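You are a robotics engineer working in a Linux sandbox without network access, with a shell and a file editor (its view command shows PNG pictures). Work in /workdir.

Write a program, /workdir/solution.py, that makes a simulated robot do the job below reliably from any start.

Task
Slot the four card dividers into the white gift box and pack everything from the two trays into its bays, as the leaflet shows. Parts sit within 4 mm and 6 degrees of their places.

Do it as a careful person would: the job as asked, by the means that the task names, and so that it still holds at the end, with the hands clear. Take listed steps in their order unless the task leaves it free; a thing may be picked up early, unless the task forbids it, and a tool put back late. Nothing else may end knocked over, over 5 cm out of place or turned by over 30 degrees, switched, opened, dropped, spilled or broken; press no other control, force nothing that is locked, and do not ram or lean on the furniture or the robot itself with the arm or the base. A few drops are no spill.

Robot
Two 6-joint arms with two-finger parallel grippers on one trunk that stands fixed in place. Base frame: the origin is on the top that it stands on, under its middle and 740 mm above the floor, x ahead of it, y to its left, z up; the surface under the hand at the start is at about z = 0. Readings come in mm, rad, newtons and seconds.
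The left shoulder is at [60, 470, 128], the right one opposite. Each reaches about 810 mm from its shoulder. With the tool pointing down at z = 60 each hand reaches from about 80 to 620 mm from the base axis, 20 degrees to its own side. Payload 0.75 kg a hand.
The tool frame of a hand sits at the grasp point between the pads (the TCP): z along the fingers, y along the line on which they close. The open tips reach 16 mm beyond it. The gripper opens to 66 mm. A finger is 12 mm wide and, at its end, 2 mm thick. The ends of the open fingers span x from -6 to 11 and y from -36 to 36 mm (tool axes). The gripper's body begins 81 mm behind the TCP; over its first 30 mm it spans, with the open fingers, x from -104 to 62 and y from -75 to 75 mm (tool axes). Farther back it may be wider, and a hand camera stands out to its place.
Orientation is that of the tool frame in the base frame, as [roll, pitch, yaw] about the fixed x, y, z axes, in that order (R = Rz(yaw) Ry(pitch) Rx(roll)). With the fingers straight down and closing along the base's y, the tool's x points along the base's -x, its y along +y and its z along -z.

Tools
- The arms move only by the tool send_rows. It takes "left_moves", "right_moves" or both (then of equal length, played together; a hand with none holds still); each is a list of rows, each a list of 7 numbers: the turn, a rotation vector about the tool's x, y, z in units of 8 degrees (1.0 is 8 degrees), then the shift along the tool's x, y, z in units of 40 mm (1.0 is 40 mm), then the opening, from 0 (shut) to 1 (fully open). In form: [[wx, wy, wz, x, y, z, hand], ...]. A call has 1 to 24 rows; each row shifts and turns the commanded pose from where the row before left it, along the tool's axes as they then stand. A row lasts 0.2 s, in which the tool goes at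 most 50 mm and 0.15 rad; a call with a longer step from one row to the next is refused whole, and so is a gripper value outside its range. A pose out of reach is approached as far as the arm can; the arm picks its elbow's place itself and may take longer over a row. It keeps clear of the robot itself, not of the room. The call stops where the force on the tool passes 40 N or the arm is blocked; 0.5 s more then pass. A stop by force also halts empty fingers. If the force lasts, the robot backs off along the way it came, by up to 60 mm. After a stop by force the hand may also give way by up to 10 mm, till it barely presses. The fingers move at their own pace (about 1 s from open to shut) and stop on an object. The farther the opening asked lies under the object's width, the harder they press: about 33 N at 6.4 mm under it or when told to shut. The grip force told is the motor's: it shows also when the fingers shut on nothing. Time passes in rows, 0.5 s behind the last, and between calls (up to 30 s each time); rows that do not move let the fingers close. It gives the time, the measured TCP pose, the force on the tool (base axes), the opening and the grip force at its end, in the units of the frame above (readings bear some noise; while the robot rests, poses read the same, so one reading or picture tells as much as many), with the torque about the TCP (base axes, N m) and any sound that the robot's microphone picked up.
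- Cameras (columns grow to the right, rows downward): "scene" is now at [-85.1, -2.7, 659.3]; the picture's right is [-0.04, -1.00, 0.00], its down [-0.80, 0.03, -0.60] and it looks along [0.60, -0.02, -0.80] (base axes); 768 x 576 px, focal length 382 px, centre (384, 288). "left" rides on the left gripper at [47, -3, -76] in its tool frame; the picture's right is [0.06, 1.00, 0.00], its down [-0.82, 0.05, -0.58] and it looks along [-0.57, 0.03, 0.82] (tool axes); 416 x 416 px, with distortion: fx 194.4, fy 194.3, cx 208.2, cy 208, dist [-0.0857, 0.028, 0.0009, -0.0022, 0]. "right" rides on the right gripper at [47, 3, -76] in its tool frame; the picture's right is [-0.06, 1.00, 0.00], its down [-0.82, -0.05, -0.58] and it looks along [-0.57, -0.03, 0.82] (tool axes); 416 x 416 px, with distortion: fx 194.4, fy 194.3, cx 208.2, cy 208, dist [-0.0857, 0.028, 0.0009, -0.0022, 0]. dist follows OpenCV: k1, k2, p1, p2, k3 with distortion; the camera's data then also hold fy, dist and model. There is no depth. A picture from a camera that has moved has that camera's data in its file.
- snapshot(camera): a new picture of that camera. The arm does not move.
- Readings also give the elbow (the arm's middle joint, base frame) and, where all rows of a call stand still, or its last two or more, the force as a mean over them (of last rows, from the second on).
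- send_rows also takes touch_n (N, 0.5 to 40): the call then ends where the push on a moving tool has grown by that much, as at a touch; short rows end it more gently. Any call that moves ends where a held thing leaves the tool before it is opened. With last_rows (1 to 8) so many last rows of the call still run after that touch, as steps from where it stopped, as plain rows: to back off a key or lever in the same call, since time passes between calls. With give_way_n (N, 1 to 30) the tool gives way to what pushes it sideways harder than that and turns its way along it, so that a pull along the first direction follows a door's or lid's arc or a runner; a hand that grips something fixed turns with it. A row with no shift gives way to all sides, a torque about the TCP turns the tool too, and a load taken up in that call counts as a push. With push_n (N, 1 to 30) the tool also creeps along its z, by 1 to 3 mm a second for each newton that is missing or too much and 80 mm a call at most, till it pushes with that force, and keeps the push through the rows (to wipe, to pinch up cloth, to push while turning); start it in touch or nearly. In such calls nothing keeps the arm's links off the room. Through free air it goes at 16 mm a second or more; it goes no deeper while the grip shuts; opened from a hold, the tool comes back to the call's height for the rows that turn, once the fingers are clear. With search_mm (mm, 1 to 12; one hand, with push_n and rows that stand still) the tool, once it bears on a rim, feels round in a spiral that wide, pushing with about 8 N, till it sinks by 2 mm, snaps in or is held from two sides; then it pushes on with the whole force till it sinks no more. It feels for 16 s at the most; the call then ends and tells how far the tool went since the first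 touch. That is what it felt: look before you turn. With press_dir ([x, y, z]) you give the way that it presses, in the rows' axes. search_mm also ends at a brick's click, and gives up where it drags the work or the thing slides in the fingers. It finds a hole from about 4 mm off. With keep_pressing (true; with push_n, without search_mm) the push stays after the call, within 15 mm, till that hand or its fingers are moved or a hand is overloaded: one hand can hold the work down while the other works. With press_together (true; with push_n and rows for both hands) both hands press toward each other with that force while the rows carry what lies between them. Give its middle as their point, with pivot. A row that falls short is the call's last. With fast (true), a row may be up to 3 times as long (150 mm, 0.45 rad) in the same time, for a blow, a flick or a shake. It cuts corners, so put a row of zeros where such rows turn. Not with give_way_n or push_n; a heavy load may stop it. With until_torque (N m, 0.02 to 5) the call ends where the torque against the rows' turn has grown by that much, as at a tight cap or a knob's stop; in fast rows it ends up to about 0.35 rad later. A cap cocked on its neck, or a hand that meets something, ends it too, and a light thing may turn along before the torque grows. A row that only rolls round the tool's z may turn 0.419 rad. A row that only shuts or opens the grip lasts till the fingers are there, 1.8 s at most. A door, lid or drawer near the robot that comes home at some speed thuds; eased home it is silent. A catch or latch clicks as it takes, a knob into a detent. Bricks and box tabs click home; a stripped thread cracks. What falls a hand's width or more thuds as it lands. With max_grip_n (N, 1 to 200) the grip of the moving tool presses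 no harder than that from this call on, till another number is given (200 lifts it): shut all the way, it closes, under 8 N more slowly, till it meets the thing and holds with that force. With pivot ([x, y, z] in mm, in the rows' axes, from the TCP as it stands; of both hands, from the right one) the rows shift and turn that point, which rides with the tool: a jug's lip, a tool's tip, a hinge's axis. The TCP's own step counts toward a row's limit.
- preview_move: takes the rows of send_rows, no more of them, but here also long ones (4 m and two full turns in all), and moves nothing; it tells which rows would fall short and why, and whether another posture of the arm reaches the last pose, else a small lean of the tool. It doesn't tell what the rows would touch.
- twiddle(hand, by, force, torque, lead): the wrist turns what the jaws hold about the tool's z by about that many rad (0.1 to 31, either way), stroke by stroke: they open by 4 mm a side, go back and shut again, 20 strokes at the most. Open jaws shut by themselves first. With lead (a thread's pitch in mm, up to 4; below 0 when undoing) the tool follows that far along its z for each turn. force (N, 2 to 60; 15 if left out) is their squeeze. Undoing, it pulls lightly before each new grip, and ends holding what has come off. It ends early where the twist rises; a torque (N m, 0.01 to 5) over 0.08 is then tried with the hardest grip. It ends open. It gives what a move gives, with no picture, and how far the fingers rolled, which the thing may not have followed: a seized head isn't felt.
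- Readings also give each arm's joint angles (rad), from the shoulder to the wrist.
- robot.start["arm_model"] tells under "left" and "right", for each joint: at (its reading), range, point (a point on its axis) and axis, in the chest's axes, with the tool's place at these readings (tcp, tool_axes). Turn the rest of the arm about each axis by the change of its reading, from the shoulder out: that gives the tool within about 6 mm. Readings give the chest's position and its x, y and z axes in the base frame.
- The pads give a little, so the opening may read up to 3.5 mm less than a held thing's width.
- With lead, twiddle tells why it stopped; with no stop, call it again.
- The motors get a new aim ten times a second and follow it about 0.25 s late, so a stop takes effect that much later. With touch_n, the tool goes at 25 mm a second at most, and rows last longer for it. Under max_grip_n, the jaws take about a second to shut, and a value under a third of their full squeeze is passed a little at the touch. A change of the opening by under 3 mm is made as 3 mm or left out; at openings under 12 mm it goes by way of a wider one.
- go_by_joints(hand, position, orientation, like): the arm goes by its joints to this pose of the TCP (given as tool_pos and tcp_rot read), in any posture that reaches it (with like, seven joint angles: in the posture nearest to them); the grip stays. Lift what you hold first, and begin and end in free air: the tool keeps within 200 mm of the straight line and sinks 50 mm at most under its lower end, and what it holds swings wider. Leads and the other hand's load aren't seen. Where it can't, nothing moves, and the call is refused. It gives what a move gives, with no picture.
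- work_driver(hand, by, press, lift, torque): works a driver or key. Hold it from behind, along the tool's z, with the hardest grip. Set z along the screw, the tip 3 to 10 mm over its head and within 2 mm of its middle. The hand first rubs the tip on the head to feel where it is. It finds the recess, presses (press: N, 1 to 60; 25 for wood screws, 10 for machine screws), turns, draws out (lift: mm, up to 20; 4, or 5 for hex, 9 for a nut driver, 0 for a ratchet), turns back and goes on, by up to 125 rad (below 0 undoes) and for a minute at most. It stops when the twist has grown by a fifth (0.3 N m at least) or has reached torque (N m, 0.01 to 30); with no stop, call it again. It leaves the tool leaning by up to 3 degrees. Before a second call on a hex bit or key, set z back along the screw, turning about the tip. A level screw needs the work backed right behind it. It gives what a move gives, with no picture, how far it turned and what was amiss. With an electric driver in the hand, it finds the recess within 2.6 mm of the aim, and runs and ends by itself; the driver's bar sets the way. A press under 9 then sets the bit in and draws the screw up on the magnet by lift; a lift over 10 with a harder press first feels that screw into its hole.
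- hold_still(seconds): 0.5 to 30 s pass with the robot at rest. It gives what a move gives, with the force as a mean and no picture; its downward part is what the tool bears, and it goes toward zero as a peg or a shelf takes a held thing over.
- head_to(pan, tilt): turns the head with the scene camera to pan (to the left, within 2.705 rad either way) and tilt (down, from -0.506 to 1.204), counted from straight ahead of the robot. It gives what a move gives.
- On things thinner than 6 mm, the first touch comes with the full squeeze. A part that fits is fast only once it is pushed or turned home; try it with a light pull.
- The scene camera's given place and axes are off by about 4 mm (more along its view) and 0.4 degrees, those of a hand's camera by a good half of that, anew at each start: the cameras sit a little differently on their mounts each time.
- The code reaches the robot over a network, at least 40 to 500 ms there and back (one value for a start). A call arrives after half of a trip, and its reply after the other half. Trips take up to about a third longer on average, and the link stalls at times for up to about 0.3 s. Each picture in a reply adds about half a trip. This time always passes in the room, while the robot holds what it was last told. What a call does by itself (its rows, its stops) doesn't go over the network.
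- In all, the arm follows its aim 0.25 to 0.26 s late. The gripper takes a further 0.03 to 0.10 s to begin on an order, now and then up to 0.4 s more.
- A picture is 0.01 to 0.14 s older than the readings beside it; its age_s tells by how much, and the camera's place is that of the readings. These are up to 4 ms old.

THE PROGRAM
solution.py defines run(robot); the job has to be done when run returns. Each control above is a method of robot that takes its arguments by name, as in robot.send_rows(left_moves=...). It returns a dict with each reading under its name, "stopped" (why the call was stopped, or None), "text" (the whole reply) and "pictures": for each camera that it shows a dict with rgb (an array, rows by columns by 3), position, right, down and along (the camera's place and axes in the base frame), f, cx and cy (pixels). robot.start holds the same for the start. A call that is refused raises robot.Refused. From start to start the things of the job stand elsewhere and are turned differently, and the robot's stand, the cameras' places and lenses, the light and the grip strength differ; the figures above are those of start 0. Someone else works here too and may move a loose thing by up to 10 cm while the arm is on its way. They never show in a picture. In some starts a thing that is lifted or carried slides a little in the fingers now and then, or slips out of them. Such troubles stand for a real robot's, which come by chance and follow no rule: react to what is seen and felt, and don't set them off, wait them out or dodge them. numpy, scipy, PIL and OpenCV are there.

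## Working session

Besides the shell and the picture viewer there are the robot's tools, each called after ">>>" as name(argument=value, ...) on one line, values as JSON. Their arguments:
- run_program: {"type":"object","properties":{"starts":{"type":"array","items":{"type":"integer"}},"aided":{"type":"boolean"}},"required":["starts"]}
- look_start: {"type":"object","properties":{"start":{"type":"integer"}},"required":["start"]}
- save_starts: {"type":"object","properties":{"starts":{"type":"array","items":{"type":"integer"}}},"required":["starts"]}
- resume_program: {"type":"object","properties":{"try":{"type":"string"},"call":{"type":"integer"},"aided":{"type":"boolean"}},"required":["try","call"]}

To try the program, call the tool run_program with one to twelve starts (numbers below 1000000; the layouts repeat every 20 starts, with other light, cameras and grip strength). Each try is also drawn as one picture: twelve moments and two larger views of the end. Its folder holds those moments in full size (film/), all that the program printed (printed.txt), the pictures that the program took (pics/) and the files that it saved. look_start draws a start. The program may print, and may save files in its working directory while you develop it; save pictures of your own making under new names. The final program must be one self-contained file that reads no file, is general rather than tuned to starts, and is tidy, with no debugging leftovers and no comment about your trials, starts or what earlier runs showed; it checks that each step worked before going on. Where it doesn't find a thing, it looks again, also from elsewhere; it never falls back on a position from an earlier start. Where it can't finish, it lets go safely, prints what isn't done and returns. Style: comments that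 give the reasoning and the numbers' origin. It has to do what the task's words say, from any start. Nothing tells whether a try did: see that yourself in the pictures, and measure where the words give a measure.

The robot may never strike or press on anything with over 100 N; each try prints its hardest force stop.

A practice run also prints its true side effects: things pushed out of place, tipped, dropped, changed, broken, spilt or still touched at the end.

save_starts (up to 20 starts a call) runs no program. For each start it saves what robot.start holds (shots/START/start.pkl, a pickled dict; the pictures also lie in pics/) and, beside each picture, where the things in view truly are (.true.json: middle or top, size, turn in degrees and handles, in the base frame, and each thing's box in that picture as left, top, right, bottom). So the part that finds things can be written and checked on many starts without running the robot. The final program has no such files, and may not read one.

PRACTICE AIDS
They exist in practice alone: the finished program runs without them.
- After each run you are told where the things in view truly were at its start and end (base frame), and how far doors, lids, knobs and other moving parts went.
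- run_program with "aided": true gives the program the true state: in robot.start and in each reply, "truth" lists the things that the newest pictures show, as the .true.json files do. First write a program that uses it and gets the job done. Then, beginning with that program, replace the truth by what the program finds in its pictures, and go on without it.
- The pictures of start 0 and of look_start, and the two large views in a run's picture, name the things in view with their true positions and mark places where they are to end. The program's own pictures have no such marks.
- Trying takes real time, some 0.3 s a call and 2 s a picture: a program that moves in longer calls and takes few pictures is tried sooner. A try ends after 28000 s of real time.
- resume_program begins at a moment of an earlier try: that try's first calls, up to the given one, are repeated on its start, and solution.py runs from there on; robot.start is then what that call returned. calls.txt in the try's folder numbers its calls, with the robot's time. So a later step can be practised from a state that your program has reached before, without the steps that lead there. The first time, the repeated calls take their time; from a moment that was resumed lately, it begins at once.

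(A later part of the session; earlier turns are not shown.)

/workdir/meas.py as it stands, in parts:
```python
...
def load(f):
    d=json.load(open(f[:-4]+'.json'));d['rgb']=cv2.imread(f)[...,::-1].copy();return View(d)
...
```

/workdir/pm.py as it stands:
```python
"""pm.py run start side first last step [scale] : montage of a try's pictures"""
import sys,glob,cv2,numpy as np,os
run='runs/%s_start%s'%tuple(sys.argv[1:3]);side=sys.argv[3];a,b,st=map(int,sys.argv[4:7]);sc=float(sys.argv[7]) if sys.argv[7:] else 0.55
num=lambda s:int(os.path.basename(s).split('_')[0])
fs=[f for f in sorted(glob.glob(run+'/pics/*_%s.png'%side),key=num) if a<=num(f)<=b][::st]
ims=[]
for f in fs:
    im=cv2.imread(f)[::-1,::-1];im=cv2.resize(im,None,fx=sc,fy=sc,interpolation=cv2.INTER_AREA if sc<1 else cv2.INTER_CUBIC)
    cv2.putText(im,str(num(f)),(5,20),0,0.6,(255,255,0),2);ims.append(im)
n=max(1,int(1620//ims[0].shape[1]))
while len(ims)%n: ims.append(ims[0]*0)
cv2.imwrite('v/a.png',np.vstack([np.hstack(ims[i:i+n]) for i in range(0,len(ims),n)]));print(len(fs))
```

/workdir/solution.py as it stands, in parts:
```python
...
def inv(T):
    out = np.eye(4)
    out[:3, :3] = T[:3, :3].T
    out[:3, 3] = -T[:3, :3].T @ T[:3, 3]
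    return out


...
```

View /workdir/v/a.png

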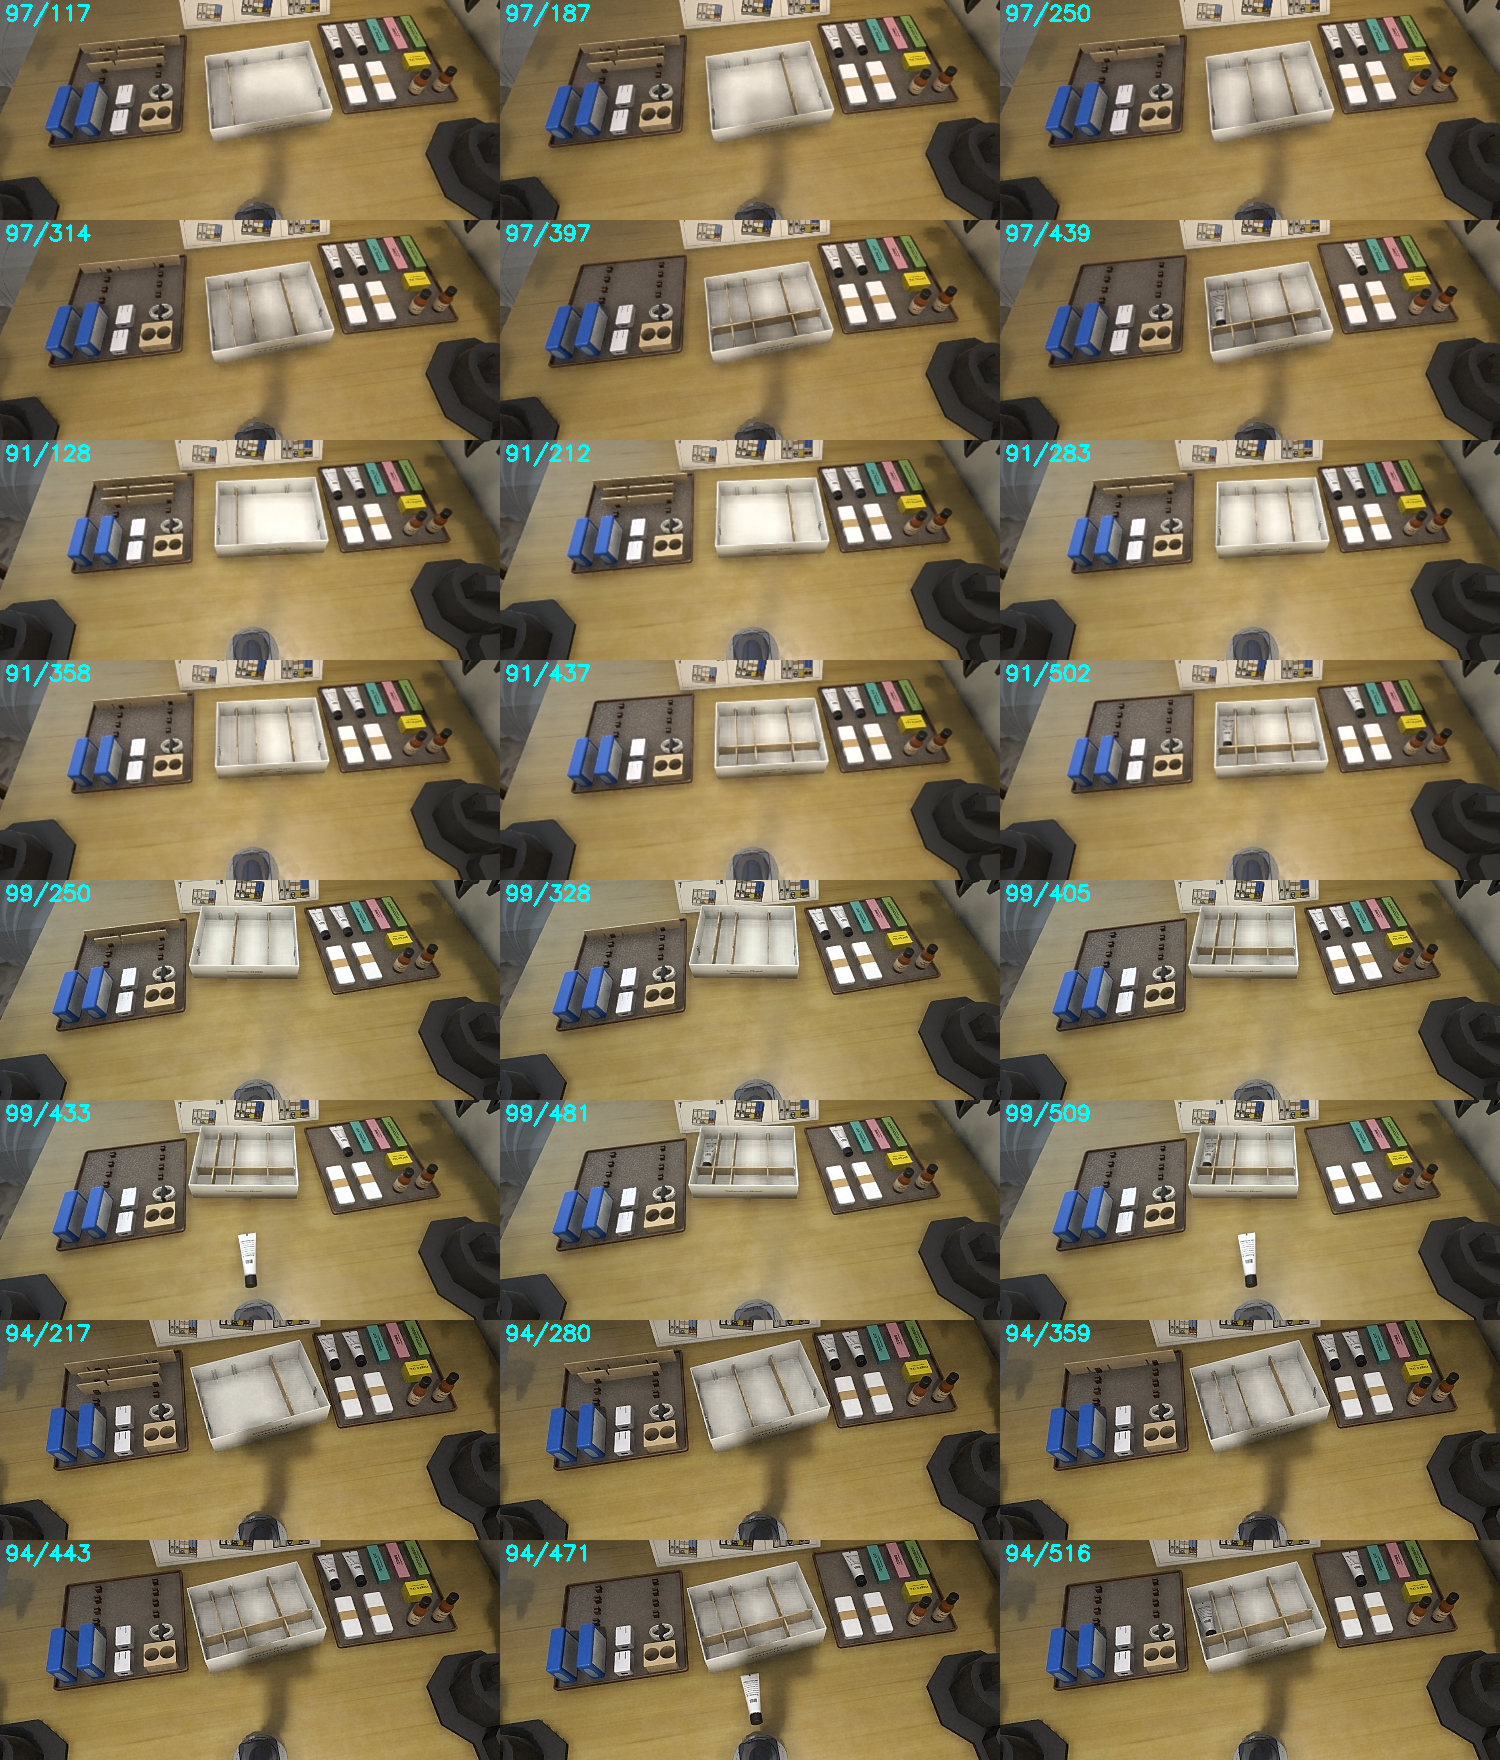

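View /workdir/runs/054_start95/film.png

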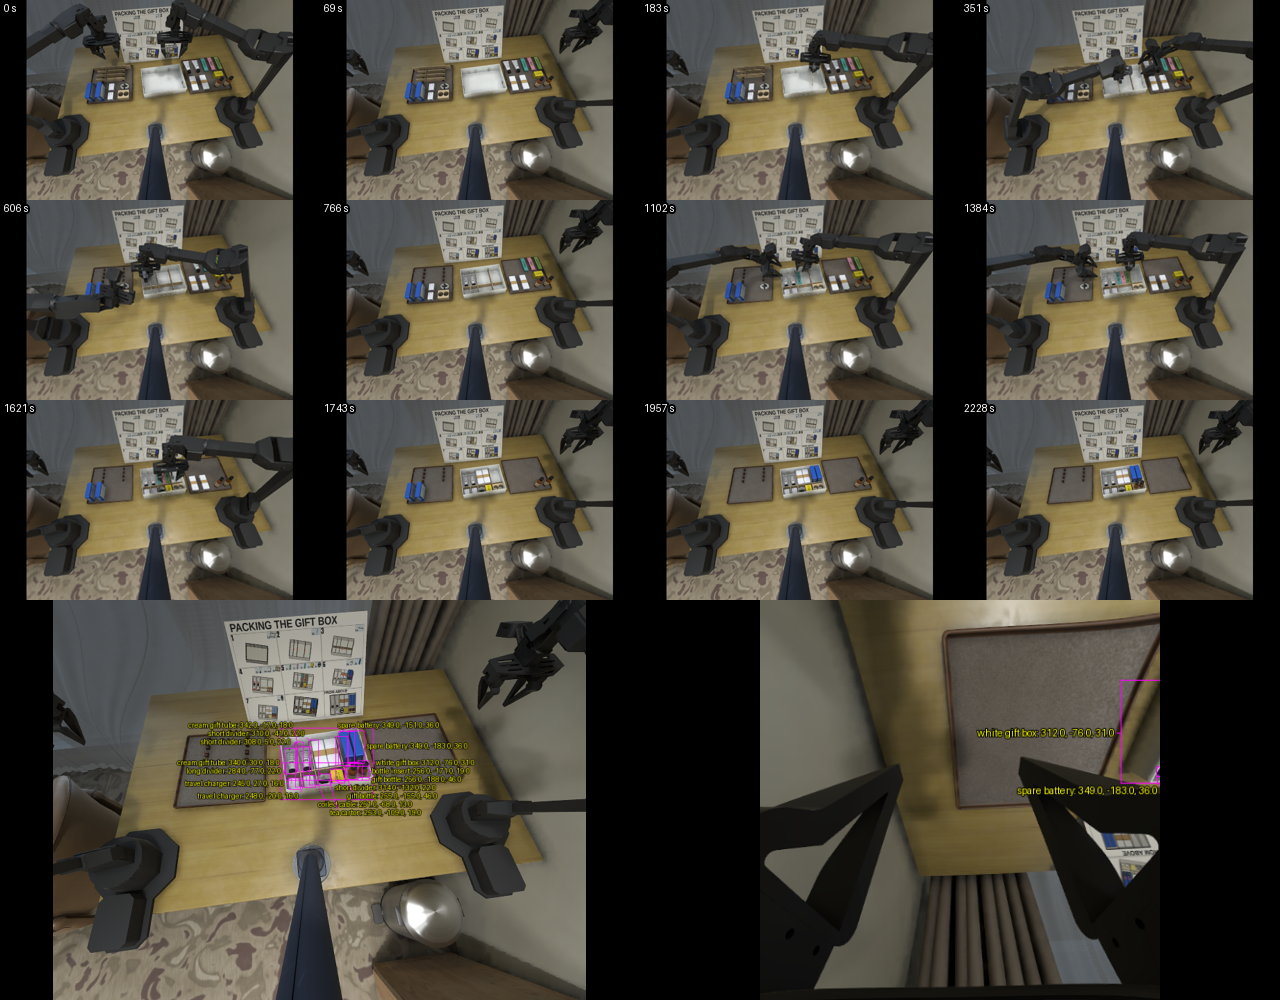

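```bash
cd /workdir; grep -n -i "bottle" src/*.py | cut -c1-200; sed -n 100,128p src/c_things.py; sed -n 24,66p src/k_job.py; rm -f v/a.png; python3 pm.py 054 95 right 1311 1436 1 0.6
```

```text
src/c_things.py:107:    'bottle': Shape([turned([(13, 0), (14.1, 1), (14.1, 55), (9.5, 66)], (170, 95, 48)),
src/f_world.py:121:        """Two things can't stand in one place, but rough poses may overlap a little. Bottles stand in the insert."""
src/g_rig.py:7:CLEAR = 118.0  # the height at which things travel: 30 mm over the bottles, the tallest things here
src/h_survey.py:8:       'cotton buds': (1, 0), 'cable': (1, 90), 'tea': (1, 90), 'towel': (2, 0), 'battery': (2, 0), 'bottle': (2, 0)}
src/h_survey.py:16:TOPPLED = {**dict.fromkeys(('battery', 'tea', 'charger', *CARTONS), FACES), 'insert': FACES[:4], 'bottle': FACES[:1],
src/h_survey.py:35:    """Only a tube and a bottle have two different ends, and a whole tray is never turned far."""
src/h_survey.py:36:    return 180 if thing.kind in ('tube', 'bottle') else 30 if thing.kind in FURNITURE else 90
src/i_plan.py:63:    'bottle': grips([(0, 0, 68)], 20, 25, range(0, 360, 30)),
src/i_plan.py:66:    **{kind: turning_grips(SHAPES[kind], force) for kind, force in (('battery', 33), ('bottle', 25), ('charger', 15))},
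src/i_plan.py:76:SNUG = (*DIVIDERS, 'insert', 'bottle')  # these have about 1 mm of play in their places
src/j_skills.py:116:         'bottle': [(72, 2.0), (50, ANY), (37.5, 0.8), (26, ANY)]}
src/j_skills.py:153:        if self.snug and self.thing.kind == 'bottle' and height > 20:
src/j_skills.py:154:            # A bottle enters its hole wherever the insert stands, and then draws that along to its place.
src/k_job.py:18:    ('bottle', FRONT, BAYS[3] + HOLES[0], 0), ('bottle', FRONT, BAYS[3] + HOLES[1], 0),
    'comb': Shape([brick(112, 27, 16.5, (215, 135, 150))]),
    'cotton buds': Shape([brick(112, 27, 16.5, (130, 165, 75))]),
    'cable': cable_shape(),
    'tea': Shape([brick(54, 38, 30, (220, 195, 50))]),
    'towel': towel_shape(),
    'battery': Shape([block((-42, 42), (-14.05, -13), (6, 56), (175, 178, 175), spacing=100),  # its label
                      brick(100.5, 28, 64, (72, 110, 195), 4.6)], gloss=0.12),
    'bottle': Shape([turned([(13, 0), (14.1, 1), (14.1, 55), (9.5, 66)], (170, 95, 48)),
                     turned([(10, 66), (10, 83.7), (9.7, 84)], BLACK),
                     turned([(14.2, 11.5), (14.2, 43.5)], (255, 230, 175))], is_round=True),
}
DIVIDERS, CARTONS = ('short divider', 'long divider'), ('dental kit', 'comb', 'cotton buds')
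FURNITURE = ('box', 'tray')
LARGE = 160.0  # only their shapes have a greater radius

# Most shapes are the same after half a turn, so marks have to tell a thing's sides apart. A mark is a line with plain
# places on either side, than which it is darker by a share. Its lack counts against a pose, unless glare can hide it.
Mark = collections.namedtuple('Mark', 'first last aside darker lack', defaults=(0.3, 0.2))
MARKS = {
    'short divider': [Mark((SLOT_X, 0, 21), (SLOT_X, 0, 33), (8, 0, 0))],                  # the notch
    'long divider': [Mark((0, y, 3), (0, y, 15), (0, 8, 0)) for y in SLOTS_Y],             # the slits
    'tube': [Mark((-9, -4, 20), (-9, 4, 20), (-8, 0, 0.5))],                               # the bar code
    'charger': [Mark((-24, -3, 9), (-24, 3, 9), (0, 11, 0)),                               # the socket
                *(Mark((6, y, 24), (18, y, 24), (0, 4, 0), 0.1, 0) for y in (-6.3, 6.3))],  # the folded pins
    'tea': [Mark((-13, y, 30), (13, y, 30), (0, 11.5, 0)) for y in (1.3, -5.3)],           # the print
    **dict.fromkeys(CARTONS, [Mark((-12, 0.5, 16.5), (12, 0.5, 16.5), (0, 10, 0), 0.15),
                              Mark((-12, -6.3, 16.5), (12, -6.3, 16.5), (0, 3.3, 0), 0.1, 0)]),
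    'battery': [Mark((0, -14, 15), (0, -14, 49), (45, 0, 0), -0.4)],                       # the label
}

def lies_within(thing, place, distance):
    """Whether a thing rests within some mm of a place. The task allows 1.5 degrees for each mm."""
    T = inv(place.pose) @ thing.pose
    turn = tilt_of(T) if thing.shape.is_round else apart(pose(), T)[1]
    shift = np.linalg.norm(apply(T, thing.shape.middle) - thing.shape.middle)
    return max(shift, turn / 1.5) < distance and not thing.lost and not isinstance(thing.holder, Arm)


def beside(world, thing, place, packed):
    """The packed things that lie next to a place, in the same layer."""
    return [other for other in neighbours(world, thing, place.pose)
            if other in packed and packed[other].local[2, 3] == place.local[2, 3]]


def make_room(rig, thing, place, packed):
    """Where the things beside a place leave too small a gap, draw them outward, clear of the back ribs."""
    least = 0.3 if thing.kind in UPPER else 2.0  # a towel has 2.7 mm to spare on its other side
    for other in beside(rig.world, thing, place, packed) * 2:
        home = packed[other]
        if other.kind not in TALL and gap([(thing.shape, place.pose)], [other.body]) < least:
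            outward = np.copysign(1.5, (home.local - place.local)[1, 3])
            ease(rig, other, Place(home.holder, home.local @ pose(-0.8, outward)))


def advance(rig, thing, place, packed):
    """Do the next thing that brings a thing nearer to its place."""
    world = rig.world
    easy = thing.holder is world.box and thing.kind not in SNUG + TALL
    if easy and lies_within(thing, place, 9) and tilt_of(thing.pose) < 4 and ease(rig, thing, place):
        return
    if thing.holder not in rig.arms:
        make_room(rig, thing, place, packed)
    goal = centred(world, thing, place)
    if carry(rig, thing, goal):
        return
    if not lies_within(thing, place, 25):
        clear = clearing(world, thing)
        thing.lost = clear is not None and ease(rig, thing, clear)
    elif easy and ease(rig, thing, goal):
        return
    raise Trouble('no hand can take the %s to its place' % thing.kind)

23
```

View /workdir/v/a.png

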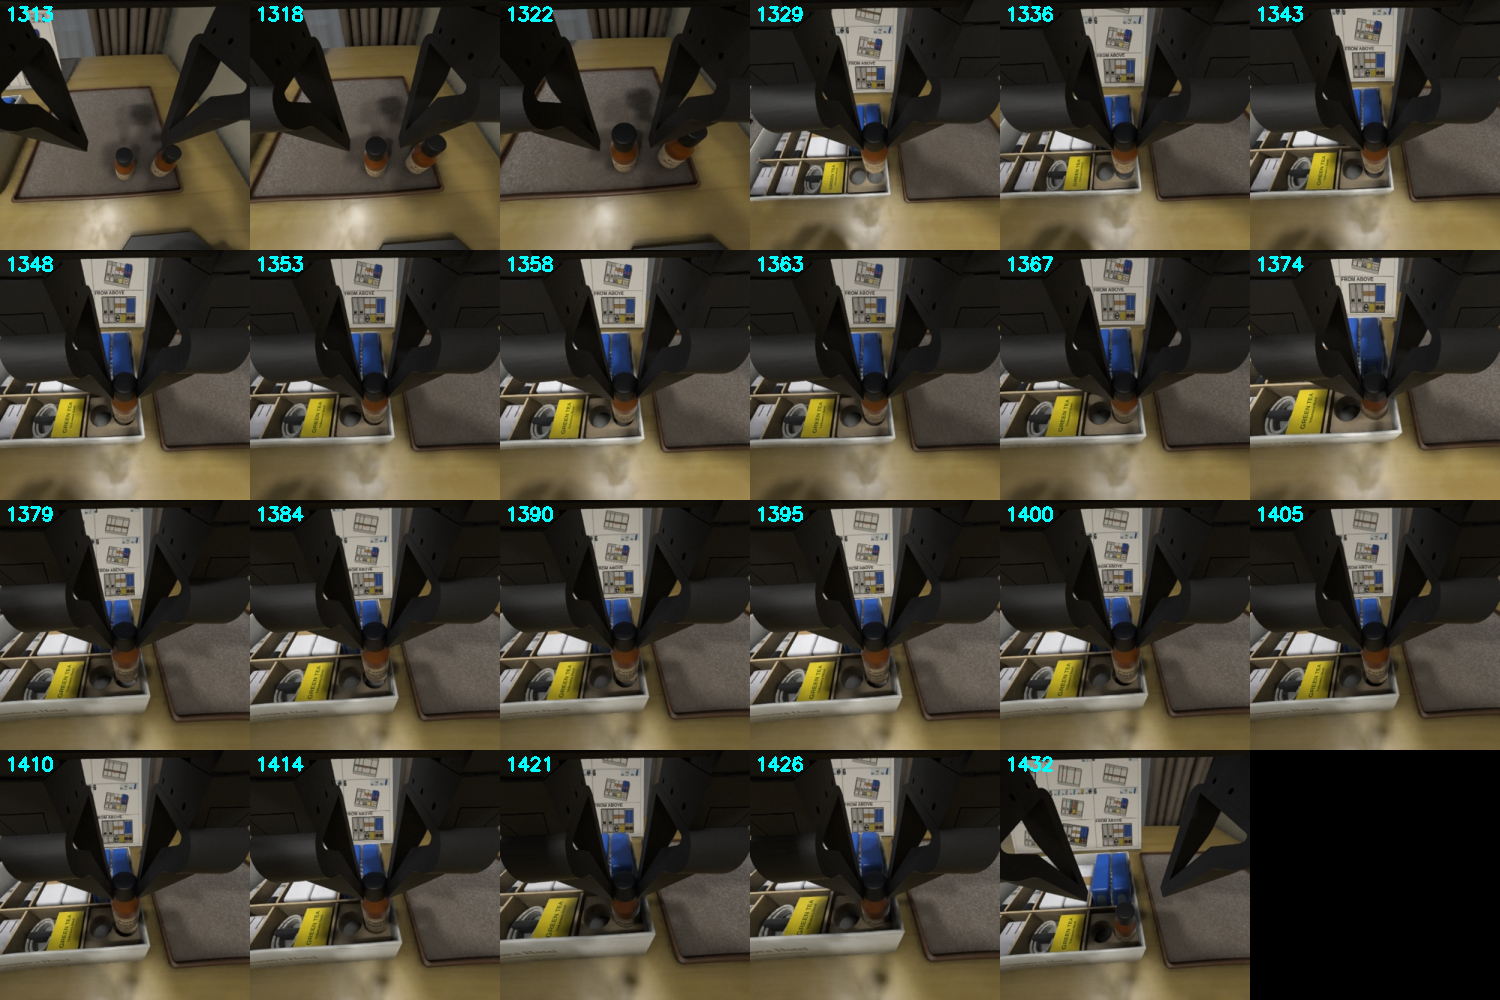

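```bash
cd /workdir; python3 - <<'E'
import json,numpy as np
from scipy.spatial.transform import Rotation as R
np.set_printoptions(precision=1,suppress=True)
def M(p):
    d=json.load(open('runs/054_start95/pics/%d_right.json'%p));return R.from_matrix(np.array([d['right'],d['down'],d['along']]).T),np.array(d['position'])
r0,_=M(1329)
for p in (1322,1329,1336,1343,1348,1353,1358,1363,1367,1374,1379,1384,1390,1395,1400,1405,1410,1414,1421,1426):
    r,q=M(p);print(p,np.degrees((r*r0.inv()).as_rotvec()),q)
E
sed -n '/^def in_fingers/,/^def /p' solution.py; sed -n 150,324p src/f_world.py; sed -n '/def follow/,/^    def /p' src/g_rig.py
```

```text
1322 [-2.3  1.2 -2.3] [ 201.2 -425.5  164.3]
1329 [0. 0. 0.] [ 206.2 -184.6  252. ]
1336 [-0.2 -0.6  0.1] [ 201.3 -185.   226.4]
1343 [-0.2 -1.   0.1] [ 201.6 -184.7  204.2]
1348 [-0.3 -0.7  0.4] [ 201.5 -184.9  191.8]
1353 [-0.3 -1.1  0.5] [ 200.6 -185.6  190.7]
1358 [-0.6 -1.1  0.3] [ 201.8 -185.4  190.4]
1363 [-0.4 -0.9  0.6] [ 202.  -184.7  191.4]
1367 [-0.4 -1.3  0.4] [ 200.6 -185.3  180.6]
1374 [-0.9 -0.7 -0. ] [ 201.9 -182.4  161. ]
1379 [  2.1 -14.2   0.3] [ 182.4 -184.2  176.2]
1384 [  1.4 -13.1  -0.4] [ 184.8 -184.   181.6]
1390 [  1.4 -12.4  -0.3] [ 185.6 -183.4  182.4]
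1395 [  2.2 -12.8  -0.4] [ 186.2 -182.7  178. ]
1400 [  0.9 -11.9  -0.5] [ 185.5 -183.3  181.3]
1405 [  1.4 -12.3  -0.6] [ 185.1 -183.   181. ]
1410 [  1.1 -12.1  -1. ] [ 186.2 -181.5  182. ]
1414 [  1.3 -12.   -0.6] [ 186.1 -181.5  172.2]
1421 [  0.6 -11.7  -0.2] [ 186.4 -180.8  150.7]
1426 [  0.7 -11.4  -0.2] [ 184.9 -181.3  151. ]
def in_fingers(thing, slide, swivel):
    """The doubt about a held thing, which slides and swivels in the plane of the pads, and may sit a little askew."""
    return seen_from(thing.local, np.eye(4), spread((slide, slide / 20, slide), (swivel / 20, swivel, swivel / 4)))


def pierces_wall(corners):
            return self.head, self.block(HEAD)
        return arm.camera(), adjoint(inv(arm.mount)) @ self.sway(arm) + self.block(arm.at + 12)

    def shift(self, step):
        for arm in self.arms:
            arm.error += step[arm.at:arm.at + 24]
            arm.pose = arm.true(arm.q)
        self.head = self.head @ twist(step[HEAD:HEAD + 6])
        for thing in self.things:
            thing.local = thing.local @ twist(step[thing.at:thing.at + 6])

    def learn(self, design, news, noise):
        gain = np.linalg.solve(design @ self.doubt @ design.T + noise, design @ self.doubt).T
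        self.shift(gain @ news)
        self.doubt -= gain @ design @ self.doubt
        self.doubt = (self.doubt + self.doubt.T) / 2

    def loosen(self, at, doubt, keep=1.0):
        """Add doubt to six numbers of the state, and keep only a share of what was known of them."""
        self.doubt[at:at + 6] *= keep
        self.doubt[:, at:at + 6] *= keep
        self.doubt[at:at + 6, at:at + 6] += doubt

    def moved(self, arm, before):
        """An arm's slack belongs to a posture; it fades over about 150 mm or 40 degrees."""
        distance, angle = apart(before, arm.pose)
        keep = np.exp(-distance / 150 - angle / 40)
        self.loosen(arm.at + 18, (1 - keep ** 2) * SLACK, keep)
        arm.error[18:] *= keep
        arm.pose = arm.true(arm.q)

    def hand_over(self, thing, holder):
        """From now on the thing rides with another holder."""
        change, sway, T = np.eye(len(self.doubt)), self.sway(thing), thing.pose
        thing.holder, thing.local = holder, T if holder is None else inv(holder.pose) @ T
        change[thing.at:thing.at + 6] = sway - adjoint(inv(thing.local)) @ self.sway(holder)
        self.doubt = change @ self.doubt @ change.T

    def put(self, thing, holder, local, doubt):
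        """Believe a thing to be somewhere new, whatever was believed before."""
        thing.holder, thing.local, thing.lost = holder, local, False
        self.loosen(thing.at, doubt, 0.0)

    def stand(self, thing, T, doubt):
        """Believe a thing to rest at a pose, and to ride with what lies under it."""
        holder = None if thing.kind in FURNITURE else self.ground(apply(T, thing.shape.middle))
        self.put(thing, holder, T if holder is None else inv(holder.pose) @ T, doubt)

    def view(self, picture, arm):
        view = View(picture)
        view.T, view.tint, view.blinds = self.camera(arm)[0], self.tints.get(arm, np.zeros(3)), self.blinds()
        return view

    def blinds(self):
        """The parts of the robot that may hide something."""
        return [body for arm in self.arms for body in arm.bodies(FINGER_BLINDS)]

    def rough_step(self, view, arm, things):
        """Where a camera's pose is much in doubt, the step of the state that brings it near."""
        bodies = [thing.body for thing in things] + self.blinds()
        sway = self.camera(arm)[1]
        doubt = sway @ self.doubt @ sway.T + spread(3, 0.2)
        step = hunt([view], [Outline(view, bodies, range(len(things)), 9.0)], bodies, view.T, doubt)
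        return self.doubt @ sway.T @ np.linalg.solve(doubt, -step)

    def fit(self, view, arm, things, rough):
        """Fit the state to the edges of some things, and note how each of them agrees.

        Gives the step that was made and the doubt that is left.
        """
        information, total = np.linalg.inv(self.doubt), np.zeros(len(self.doubt))
        if rough:
            total = self.rough_step(view, arm, things)
            self.shift(total)
        view.fit = 0.0
        for thing in things:
            thing.match, thing.points = 0.0, 0
        for limit in (9, 6, 4, 3) if rough else (12, 6, 3):
            view.T, camera_sway = self.camera(arm)
            bodies = [thing.body for thing in things] + self.blinds()
            outline = Outline(view, bodies, range(len(things)))
            if len(outline.uv) < 10:
                return total, self.doubt
            of_body, of_camera = outline.motion(view, bodies)
            design = of_camera @ camera_sway
            for number, thing in enumerate(things):
                design[outline.body == number] += of_body[outline.body == number] @ self.sway(thing)
            reach = np.clip(1.5 + 2.5 * np.sqrt((design @ self.doubt * design).sum(1)), 2, limit)
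            # From close by, the errors of the shapes count for more than those of the picture.
            finest = np.maximum(0.7, 1.2 * np.linalg.norm(of_body[:, :3], axis=1))
            widths = [np.maximum(finest, reach * share) for share in (0.5, 0.4, 0.3, 0.22)]
            step, normal, fit = settle(design, *outline.find_edges(view, reach), information, -total, widths)
            self.shift(step)
            total = total + step
        view.T, view.fit, view.blinds = self.camera(arm)[0], fit.mean(), self.blinds()
        outline.motion(view, [thing.body for thing in things])
        light = outline.colours.min(2) > np.log(60)
        if light.any() and view.fit > 0.45:
            view.tint = view.tint + 0.7 * np.median((outline.seen(view) - outline.colours)[light], axis=0)
        for number in np.unique(outline.body):
            things[number].match = agreement(view, outline, fit, number)
            things[number].points = (outline.body == number).sum()
        doubt = np.linalg.inv(normal)
        return total, (doubt + doubt.T) / 2

    def look(self, picture, arm, rough=False):
        """Learn from one picture. A thing that plainly isn't there is left out, lest it mislead."""
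        things = self.known()
        for thing in things:
            if not thing.covered:  # no shape is exact, so many pictures must not add up to certainty
                self.loosen(thing.at, spread((0.1, 0.1, 0.02), (0.02, 0.02, 0.05)))
        self.loosen(HEAD if arm is None else arm.at + 18, spread(0.1, 0.03))
        view = self.view(picture, arm)
        step, doubt = self.fit(view, arm, things, rough)
        absent = [thing for thing in things if self.support(thing) < (0.3 if thing.kind in FURNITURE else 0.2)]
        there = self.known(*absent)
        if 0 < len(there) < len(things) and not rough:
            self.shift(-step)
            view = self.view(picture, arm)
            doubt = self.fit(view, arm, there, rough)[1]
        self.doubt, self.tints[arm] = doubt, view.tint
        return view

    def look_together(self, pictures, arms):
        """Learn from the pictures of several hands, and note how each thing agrees with all of them."""
        views, sums = [], np.zeros((len(self.things), 2))
        for picture, arm in zip(pictures, arms):
            views.append(self.look(picture, arm))
            sums += [(thing.match * thing.points, thing.points) for thing in self.things]
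        for thing, (total, points) in zip(self.things, sums):
            thing.match, thing.points = total / max(points, 1), points
        return views

    def chase(self, views, thing, doubt, perches=()):
        """Seek a thing within a wide doubt, or caught up near some perches. Believe only a far better match."""
        shape, others = self.loaded(thing), self.bodies(thing)
        _, before, shown = snap(views, shape, thing.pose, others, spread(0.3, 0.2), [2.5])
        if before > (0.7 if perches else 0.6):
            return False
        # A slight tilt is more often a misfit than a thing that has caught on something.
        fits = [fit for fit in (home_in(views, shape, T, others, resting(shape, T, 5, 5, 4, 7)) for T in perches)
                if (apply(fit[0], shape.corners) - apply(thing.pose, shape.corners))[:, 2].max() > 5]
        fits += [home_in(views, shape, thing.pose, others, doubt)] + snaps(views, shape, thing.pose, others, doubt, 30)
        # What is held stands out from the rest, so less proves enough; but not the white tube over the white box.
        margin = 0.11 if thing.holder in self.arms and thing.kind != 'tube' else 0.18
        for T, match, points in sorted(fits, key=lambda fit: -fit[1]):
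            sunk = thing.kind not in FURNITURE and lowest(shape, T) < self.level(shape, T) - 2.5
            better = match > max(0.4, before + margin) and points > np.clip(0.6 * shown, 25, 200)
            if better and not sunk and self.is_free(thing.shape, T, thing):
                thing.local = thing.local @ inv(thing.pose) @ T
                self.loosen(thing.at, doubt / 16)
                return True
        return False

    def align_fingers(self, pictures, arm):
        """The open fingers' tips show how the camera sits on the hand. Tells whether they were made out.

        In the mean of several pictures the fingers stay sharp while the background fades.
        """
        view = View(dict(pictures[0], rgb=np.mean([picture['rgb'] for picture in pictures], axis=0)))
        fingers, step = hand_bodies(pose(z=1000), OPEN, FINGERS)[:2], np.zeros(6)
        for reach in (None, 6, 3, 2):
            view.T = pose(z=1000) @ arm.mount @ twist(step)
            outline = Outline(view, fingers, [0, 1], 1.5)
            outline.keep((outline.local[:, 2] > -20) & (outline.owners < 0).any(0))
            if reach is None:
                step -= hunt([view], [outline], fingers, view.T, MOUNT)
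                continue
            widths = np.maximum(0.7, reach * np.array([0.5, 0.35, 0.25]))
            more, normal, fit = settle(outline.motion(view, fingers)[1], *outline.find_edges(view, reach),
                                       np.linalg.inv(MOUNT), -step, widths)
            step += more
        if fit.mean() > 0.85:
            self.learn(self.block(arm.at + 12), step - arm.error[12:18], np.linalg.inv(normal) + spread(0.3, 0.1))
        return fit.mean() > 0.85
    def follow(self, arms, thing, doubt=None, perches=(), least=0.0):
        """Look from some hands. Pick up a thing's trail if it has shifted within a doubt, or what is under it has.

        The thing counts as lost if its match stays under `least`.
        """
        world, pictures = self.world, [self.picture(arm) for arm in arms]
        views, ground = world.look_together(pictures, arms), world.ground(thing.middle)
        if ground and world.support(ground, 100) < 0.45:
            if world.chase(views, ground, resting(ground.shape, ground.pose, 12, 3)):
                views = world.look_together(pictures, arms)
            if world.support(ground, 100) < 0.28:
                raise Trouble('the %s is not where it was' % ground.kind)
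        if doubt is not None and world.chase(views, thing, doubt, perches):
            world.look_together(pictures, arms)
        if world.support(thing) < least:
            thing.lost = True
            raise Trouble('the %s is not where it should be' % thing.kind)
```

```bash
cd /workdir; for s in 933 934 935 937; do echo == $s; grep -E "(follow|PLACED|take) (insert|bottle)|ALL inser" runs/053_start$s/log.txt | cut -c1-130 | awk '/take insert/{n++} n>=2' | grep -v -E "TRUE \[ *-?[0-9.]+ +-[234][0-9][0-9]\." | grep -v -E "TRUE \[-(1|2)[0-9][0-9]" | sed -e 's/  */ /g' -e 's/ on [0-9.]*//' ; done | cut -c1-120 | head -150
```

```text
== 933
[616 1074s] == take insert right [136.3 0. 15.2] grip [ 0. 0. 32.] [ 0. -0.1 -0.3] w 3
[680 1175s] PLACED insert 0.83/236 [ 0.6 -0.3 0. 0. -0. 0.1]
[1294 2206s] == take bottle right [ 244. -394.8 46.7] grip [ 0. 0. 84.] [ 0.1 0.1 -0.2] w 20
[1351 2295s] PLACED bottle 0.60/125 [-0.6 0.1 0. 0. -0.1 0. ]
[1351 2295s] == take bottle right [ 243.8 -454.3 46.8] grip [ 0. 0. 84.] [ 0.1 0.1 -0.1] w 20
[1408 2386s] PLACED bottle 0.59/124 [-0.8 -0.7 0.1 0.1 -0.1 0. ]
== 934
[591 1096s] == take insert right [135.3 -0. 15.2] grip [ 0. 0. 32.] [ 0. -0. -0.1] w 3
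[650 1194s] PLACED insert 0.76/238 [ 0.7 0.2 -0. 0. 0. 0.1]
[1262 2292s] == take bottle right [ 256.7 -389.5 46.7] grip [ 0. 0. 84.] [ 0.5 0.2 -0.4] w 20
[1319 2386s] PLACED bottle 0.54/119 [ 0.8 0.2 0. 0. 0. -0. ]
[1319 2386s] == take bottle right [ 255.7 -449.1 46.4] grip [ 0. 0. 84.] [ 0. 0.2 -0.4] w 20
[1379 2486s] PLACED bottle 0.60/121 [ 0.6 -0.5 0.1 0. 0. -0. ]
== 935
[604 1063s] == take insert right [135.8 -0.5 15.2] grip [ 0. 0. 32.] [ 0. -0.1 -0.4] w 3
[663 1159s] PLACED insert 0.68/240 [-0.6 0. -0.1 0. -0. 0.1]
[1267 2181s] == take bottle right [ 246.9 -423.8 46.9] grip [ 0. 0. 84.] [ 0.6 0.5 -0.3] w 20
[1325 2275s] PLACED bottle 0.51/125 [ 0.8 -0.4 0. 0. -0. -0. ]
[1325 2275s] == take bottle right [ 246.5 -483.2 46.9] grip [ 0. 0. 84.] [ 0.1 0.4 -0.4] w 20
[1382 2369s] PLACED bottle 0.56/127 [ 1. -0.6 0.1 0. 0.1 -0. ]
== 937
[625 1085s] == take insert right [115.8 -1.1 15.2] grip [ 0. 0. 32.] [ 0. -0.1 -0. ] w 3
[640 1121s] == take insert right [106.6 86.5 15. ] grip [ 0. 0. 32.] [-0. 0. -7.] w 3
[700 1224s] PLACED insert 0.84/239 [ 0.7 0.3 0. 0. -0. 0. ]
[1309 2262s] == take bottle right [ 243.6 -407.1 47.1] grip [ 0. 0. 84.] [-0. 0.3 -0.9] w 20
[1376 2366s] PLACED bottle 0.61/130 [ 0.3 0.2 0. 0. 0. -0. ]
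[1376 2366s] == take bottle right [ 242.3 -467.2 46.8] grip [ 0. 0. 84.] [-0.2 0.3 -0.9] w 20
[1405 2418s] == take bottle right [ 242.3 -467.4 46. ] grip [ 0. 0. 84.] [-0. -0. 3.3] w 20
[1461 2504s] PLACED bottle 0.65/130 [ 0.8 -0.6 0. 0. 0. -0. ]
```

```bash
cd /workdir; grep -E "follow (ins|bot)" runs/053_start935/log.txt | head -3; cat shim.py | head -70; awk '/take insert right/{n++} n>=1' runs/053_start935/log.txt | head -60 | cut -c1-150
```

```text
[577 1018s]  follow inser 0.85/199 on 0.78 TRUE [-53.5 254.4  17.7] yaw -3 tilt 0 est [-51.4 255.3  18.6]
[581 1026s]  follow inser 0.83/140 on 0.76 TRUE [-53.5 254.4  17.7] yaw -3 tilt 0 est [-51.3 255.2  18.6]
[585 1032s]  follow inser 0.78/131 on 0.69 TRUE [-53.5 254.4  17.7] yaw -3 tilt 0 est [-51.3 255.2  18.6]
# ---- development shim
import pickle, time, traceback, functools
np.set_printoptions(precision=1, suppress=True, linewidth=200)
LOG=open('log.txt','w');CALLS=[0];NOW=[0.0];LOOKS=[];TRUTH=[None];RIG=[None]
def log(*a): print('[%d %.0fs]'%(CALLS[0],NOW[0]),*a,file=LOG,flush=True)
class Counting:
    def __init__(s,r): s.r=r;s.start=r.start;s.Refused=r.Refused
    def __getattr__(s,n):
        f=getattr(s.r,n)
        def g(**k):
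            CALLS[0]+=1;r=f(**k);NOW[0]=r.get('t',NOW[0])
            if n=='snapshot': TRUTH[0]=r.get('truth')
            if n!='snapshot' and not r.get('stopped') is None: log('STOPPED',r['stopped'])
            if 'out of reach' in r['text']: log('TEXT',r['text'][:400])
            if r.get('heard'): log('SOUND',r['heard'])
            return r
        return g
def state(w,full=False):
    d=dict(arms=[{k:(v.copy() if hasattr(v,'copy') else v) for k,v in vars(a).items()} for a in w.arms],head=w.head.copy(),
      things=[dict({k:v for k,v in vars(t).items() if k not in('shape','holder','tried','before')},grip=t.grip and dict(vars(t.grip)),holder=None if t.holder is None else t.holder.side if isinstance(t.holder,Arm) else w.things.index(t.holder)) for t in w.things],
      tints={None if k is None else k.side:v for k,v in w.tints.items()},calls=CALLS[0])
    d['doubt']=w.doubt.copy() if full else np.zeros(0)
    return d
def restore(d):
    w=World.__new__(World);w.arms=[]
    for v in d['arms']:
        a=Arm.__new__(Arm);vars(a).update({k:(x.copy() if hasattr(x,'copy') else x) for k,x in v.items()});w.arms.append(a)
    side={a.side:a for a in w.arms};w.head=d['head'];w.doubt=d['doubt'].copy();w.things=[]
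    for v in d['things']:
        t=Thing(v['kind'],v['at']);vars(t).update(v);w.things.append(t)
        if t.grip: t.grip=Grip(**t.grip)
    for t in w.things: t.holder=side[t.holder] if isinstance(t.holder,str) else None if t.holder is None else w.things[t.holder]
    for t in w.of_kind('tray'):
        if t.pose[1,3]>0: t.shape=SHAPES['tray with rack']
    w.tints={side.get(k):v for k,v in d['tints'].items()}
    return w
def st6(T): return step_of(T)*[1,1,1,1/DEG,1/DEG,1/DEG]
_look=World.look;_agree=agreement;LAST={}
def agreement(view,outline,fit,number):
    if len(set(outline.body))>1: LAST.update(uv=outline.uv,fit=fit)
    return _agree(view,outline,fit,number)
def look(self,picture,arm,*a,**k):
    before=state(self,True);c0=self.camera(arm)[0].copy();v=_look(self,picture,arm,*a,**k);n=len(LOOKS);LOOKS.append(0)
    log('look',n,arm.side if arm else 'scene','fit %.2f innov %.1f %.2f'%(v.fit,*apart(c0,v.T)),' '.join('%s:%.2f'%(t.kind[:5],t.match) for t in self.things if t.points>25 and t.match<0.2)[:70])
    pic=dict(picture,rgb=cv2.imencode('.png',np.asarray(picture['rgb']))[1])
    np.savez_compressed('look%03d.npz'%n,d=np.frombuffer(pickle.dumps(dict(before=before,after=state(self),pic=pic,arm=arm.side if arm else None,uv=LAST.get('uv'),fit=LAST.get('fit'),truth=TRUTH[0])),np.uint8))
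    return v
World.look=look
NAMES={'box':'white gift box','insert':'bottle insert','bottle':'gift bottle','battery':'spare battery','charger':'travel charger','tube':'cream gift tube','cable':'coiled cable','tea':'tea carton','dental kit':'dental kit carton','comb':'comb carton','cotton buds':'cotton bud carton'}
def true_off(w,thing):
    """true middle and believed middle in the box frame"""
    tr=TRUTH[0]
    if not tr: return ''
    tr=tr['things'] if isinstance(tr,dict) else tr
    c=[t for t in tr if NAMES.get(thing.kind,thing.kind) in t['name']];b=[t for t in tr if t['name']=='white gift box']
    if not c: return ''
    t=min(c,key=lambda t:np.linalg.norm(t['centre']-thing.middle));B=w.box.pose
    sh=(b[0]['centre']-w.box.middle)*[1,1,0] if b else 0
    return 'TRUE %s yaw %d tilt %d est %s'%(apply(inv(B),t['centre']-sh),(t['yaw']+(0 if thing.kind=='short divider' else 90)-yaw_of(B)+90)%180-90,t['tilt'],apply(inv(B),thing.middle))
def wrap(owner,name,before=None,after=None):
    f=getattr(owner,name) if owner else globals()[name]
    @functools.wraps(f)
    def g(*a,**k):
        s=before(*a,**k) if before else None
        r=f(*a,**k)
        if after: after(r,s,*a,**k)
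        return r
    setattr(owner,name,g) if owner else globals().update({name:g})
_ti=Trouble.__init__
Trouble.__init__=lambda s,m:(log('TROUBLE',m),_ti(s,m))[1]
[604 1063s] == take insert right [135.8  -0.5  15.2] grip [ 0.  0. 32.] [ 0.  -0.1 -0.4] w 3
[608 1073s] look 195 right fit 0.67 innov 1.2 0.13 
[608 1073s]  follow inser 0.84/202 on 1.00 TRUE [-172.7   83.9   14.1] yaw -1 tilt 0 est [-171.9   86.2   14.6]
[612 1081s] look 196 right fit 0.70 innov 0.4 0.11 
[612 1081s]  follow inser 0.77/136 on 1.00 TRUE [-172.6   83.9   14.2] yaw -1 tilt 0 est [-171.8   86.2   14.7]
[616 1087s] look 197 right fit 0.58 innov 0.5 0.13 
[616 1087s]  follow inser 0.69/120 on 1.00 TRUE [-172.6   84.    14.1] yaw -1 tilt 0 est [-172.2   86.3   14.5]
[617 1089s] gripped 1.4 [ 0.9 -0.3  0.9 -0.5  0.2 -0.3]
[619 1093s] release [0. 0. 0. 0. 0. 0.] bottom 4.0 at [-60.8 -92.7   4. ]
[623 1101s] look 198 left fit 0.63 innov 0.8 0.18 
[623 1101s] look 199 right fit 0.75 innov 1.0 0.16 
[623 1101s]  follow inser 0.43/216 on 0.69 TRUE [-62.3 -92.7 113.6] yaw 0 tilt 1 est [-63.6 -92.  114.7]
[623 1101s] inspect z 99.6 off [-2.3 -2.3  0.4  0.4 -0.8 -0.3] miss 2.9 slid 1.3 inhand [-1.2 -0.4 -0.9]
[632 1116s] look 200 left fit 0.63 innov 0.0 0.00 
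[632 1116s] look 201 right fit 0.72 innov 0.3 0.04 
[632 1116s]  follow inser 0.41/218 on 0.69 TRUE [-59.9 -89.9  81.5] yaw 0 tilt 1 est [-60.8 -88.7  82. ]
[632 1116s] inspect z 67.3 off [ 0.1  1.   0.1 -0.1  0.2 -0. ] miss 1.0 slid 0.3 inhand [-1.3 -0.2 -0.8]
[636 1122s] look 202 left fit 0.64 innov 0.0 0.02 
[636 1122s] look 203 right fit 0.71 innov 0.1 0.03 
[636 1122s]  follow inser 0.44/212 on 0.68 TRUE [-59.9 -89.9  71.4] yaw 0 tilt 1 est [-61.4 -89.5  72. ]
[636 1122s] inspect z 57.2 off [-0.6  0.1  0.2 -0.1  0.3 -0.1] miss 0.6 slid 0.2 inhand [-1.3 -0.2 -0.7]
[639 1126s] look 204 left fit 0.64 innov 0.1 0.02 
[639 1126s] look 205 right fit 0.71 innov 0.0 0.02 
[639 1126s]  follow inser 0.46/211 on 0.68 TRUE [-60.  -93.9  64.3] yaw 0 tilt 1 est [-61.  -93.3  65.4]
[639 1126s] inspect z 50.7 off [-0.1 -0.6  0.2 -0.3  0.  -0. ] miss 0.6 slid 0.3 inhand [-1.2 -0.1 -0.4]
[643 1131s] look 206 left fit 0.64 innov 0.1 0.02 
[643 1131s] look 207 right fit 0.66 innov 0.1 0.02 
[643 1131s]  follow inser 0.49/210 on 0.65 TRUE [-59.1 -93.8  58.3] yaw 0 tilt 0 est [-61.1 -93.3  58.5]
[643 1131s] inspect z 44.0 off [-0.3 -0.5  0.1  0.2  0.3 -0.2] miss 0.7 slid 0.6 inhand [-1.  -0.1  0.1]
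[648 1137s] look 208 left fit 0.67 innov 0.0 0.02 
[648 1137s] look 209 right fit 0.73 innov 0.1 0.06 
[648 1137s]  follow inser 0.63/158 on 0.69 TRUE [-59.  -93.8  46.2] yaw 0 tilt 0 est [-60.3 -93.2  47.1]
[648 1137s] inspect z 32.7 off [ 0.6 -0.4 -0.   0.   0.  -0.1] miss 0.6 slid 0.1 inhand [-1.1 -0.1  0.2]
[656 1150s] look 210 left fit 0.68 innov 0.0 0.00 
[656 1150s] look 211 right fit 0.66 innov 0.2 0.04 
[656 1150s]  follow inser 0.58/74 on 0.65 TRUE [-60.  -93.7  18.2] yaw 0 tilt 0 est [-61.8 -93.1  19.1]
[656 1150s] inspect z 4.4 off [-1.1 -0.4  0.2 -0.   0.4  0. ] miss 1.1 slid 0.2 inhand [-1.3 -0.1  0.2]
[658 1153s]  opened TRUE [-60.  -93.7  18.2] yaw 0 tilt 0 est [-61.9 -92.7  18.9]
[663 1159s] look 212 left fit 0.69 innov 0.1 0.04 
[663 1159s] look 213 right fit 0.73 innov 0.3 0.08 
[663 1159s]  follow inser 0.68/240 on 0.68 TRUE [-60.  -93.7  18.3] yaw 0 tilt 0 est [-61.4 -92.6  18.9]
[663 1159s] PLACED insert 0.68/240 [-0.6  0.  -0.1  0.  -0.   0.1]
[663 1159s] CHECKPOINT 9
[663 1159s] route 0.1 s [31.8 17.8  4.   0.   0.   0. ]
[663 1159s] == take dental kit right [ 420.7 -392.3   12.1] grip [ 0.  0. 25.] [-1.1  0.  -0.4] w 27
[670 1175s] look 214 right fit 0.91 innov 0.6 0.17 
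[670 1175s]  follow denta 0.97/123 on 0.91 TRUE [ 105.5 -310.2   12.2] yaw -1 tilt 0 est [ 103.1 -311.9   11.4]
[674 1180s] look 215 right fit 0.93 innov 0.1 0.01 
[674 1180s]  follow denta 0.96/128 on 0.93 TRUE [ 105.5 -310.2   12.2] yaw -1 tilt 0 est [ 102.9 -311.8   11.4]
[677 1184s] look 216 right fit 0.91 innov 0.2 0.05 
[677 1184s]  follow denta 0.95/130 on 0.91 TRUE [ 105.6 -310.2   12.2] yaw -1 tilt 0 est [ 102.8 -311.9   11.4]
[678 1187s] gripped 26.3 [ 1.5 -0.9  1.5 -1.  -0.3 -0. ]
[680 1191s] release [ 0.  -0.8  4.6 20.  -0.  -0. ] bottom 4.1 at [31.8 17.8  4. ]
[684 1200s] look 217 left fit 0.73 innov 0.4 0.03 
[684 1200s] look 218 right fit 0.76 innov 0.3 0.14 
[684 1200s]  follow denta 0.57/213 on 0.77 TRUE [ 30.2  15.1 109.8] yaw 0 tilt 20 est [ 30.9  14.3 110.6]
[684 1200s] inspect z 98.0 off [-0.7  0.6  0.1 -0.   0.3 -0. ] miss 0.7 slid 0.8 inhand [-1.2 -1.7  0.7]
[690 1207s] look 219 left fit 0.74 innov 0.1 0.05 
[690 1207s] look 220 right fit 0.76 innov 0.4 0.05 
[690 1207s]  follow denta 0.70/247 on 0.77 TRUE [31.2 14.1 83.8] yaw 0 tilt 20 est [31.8 14.1 83.4]
```

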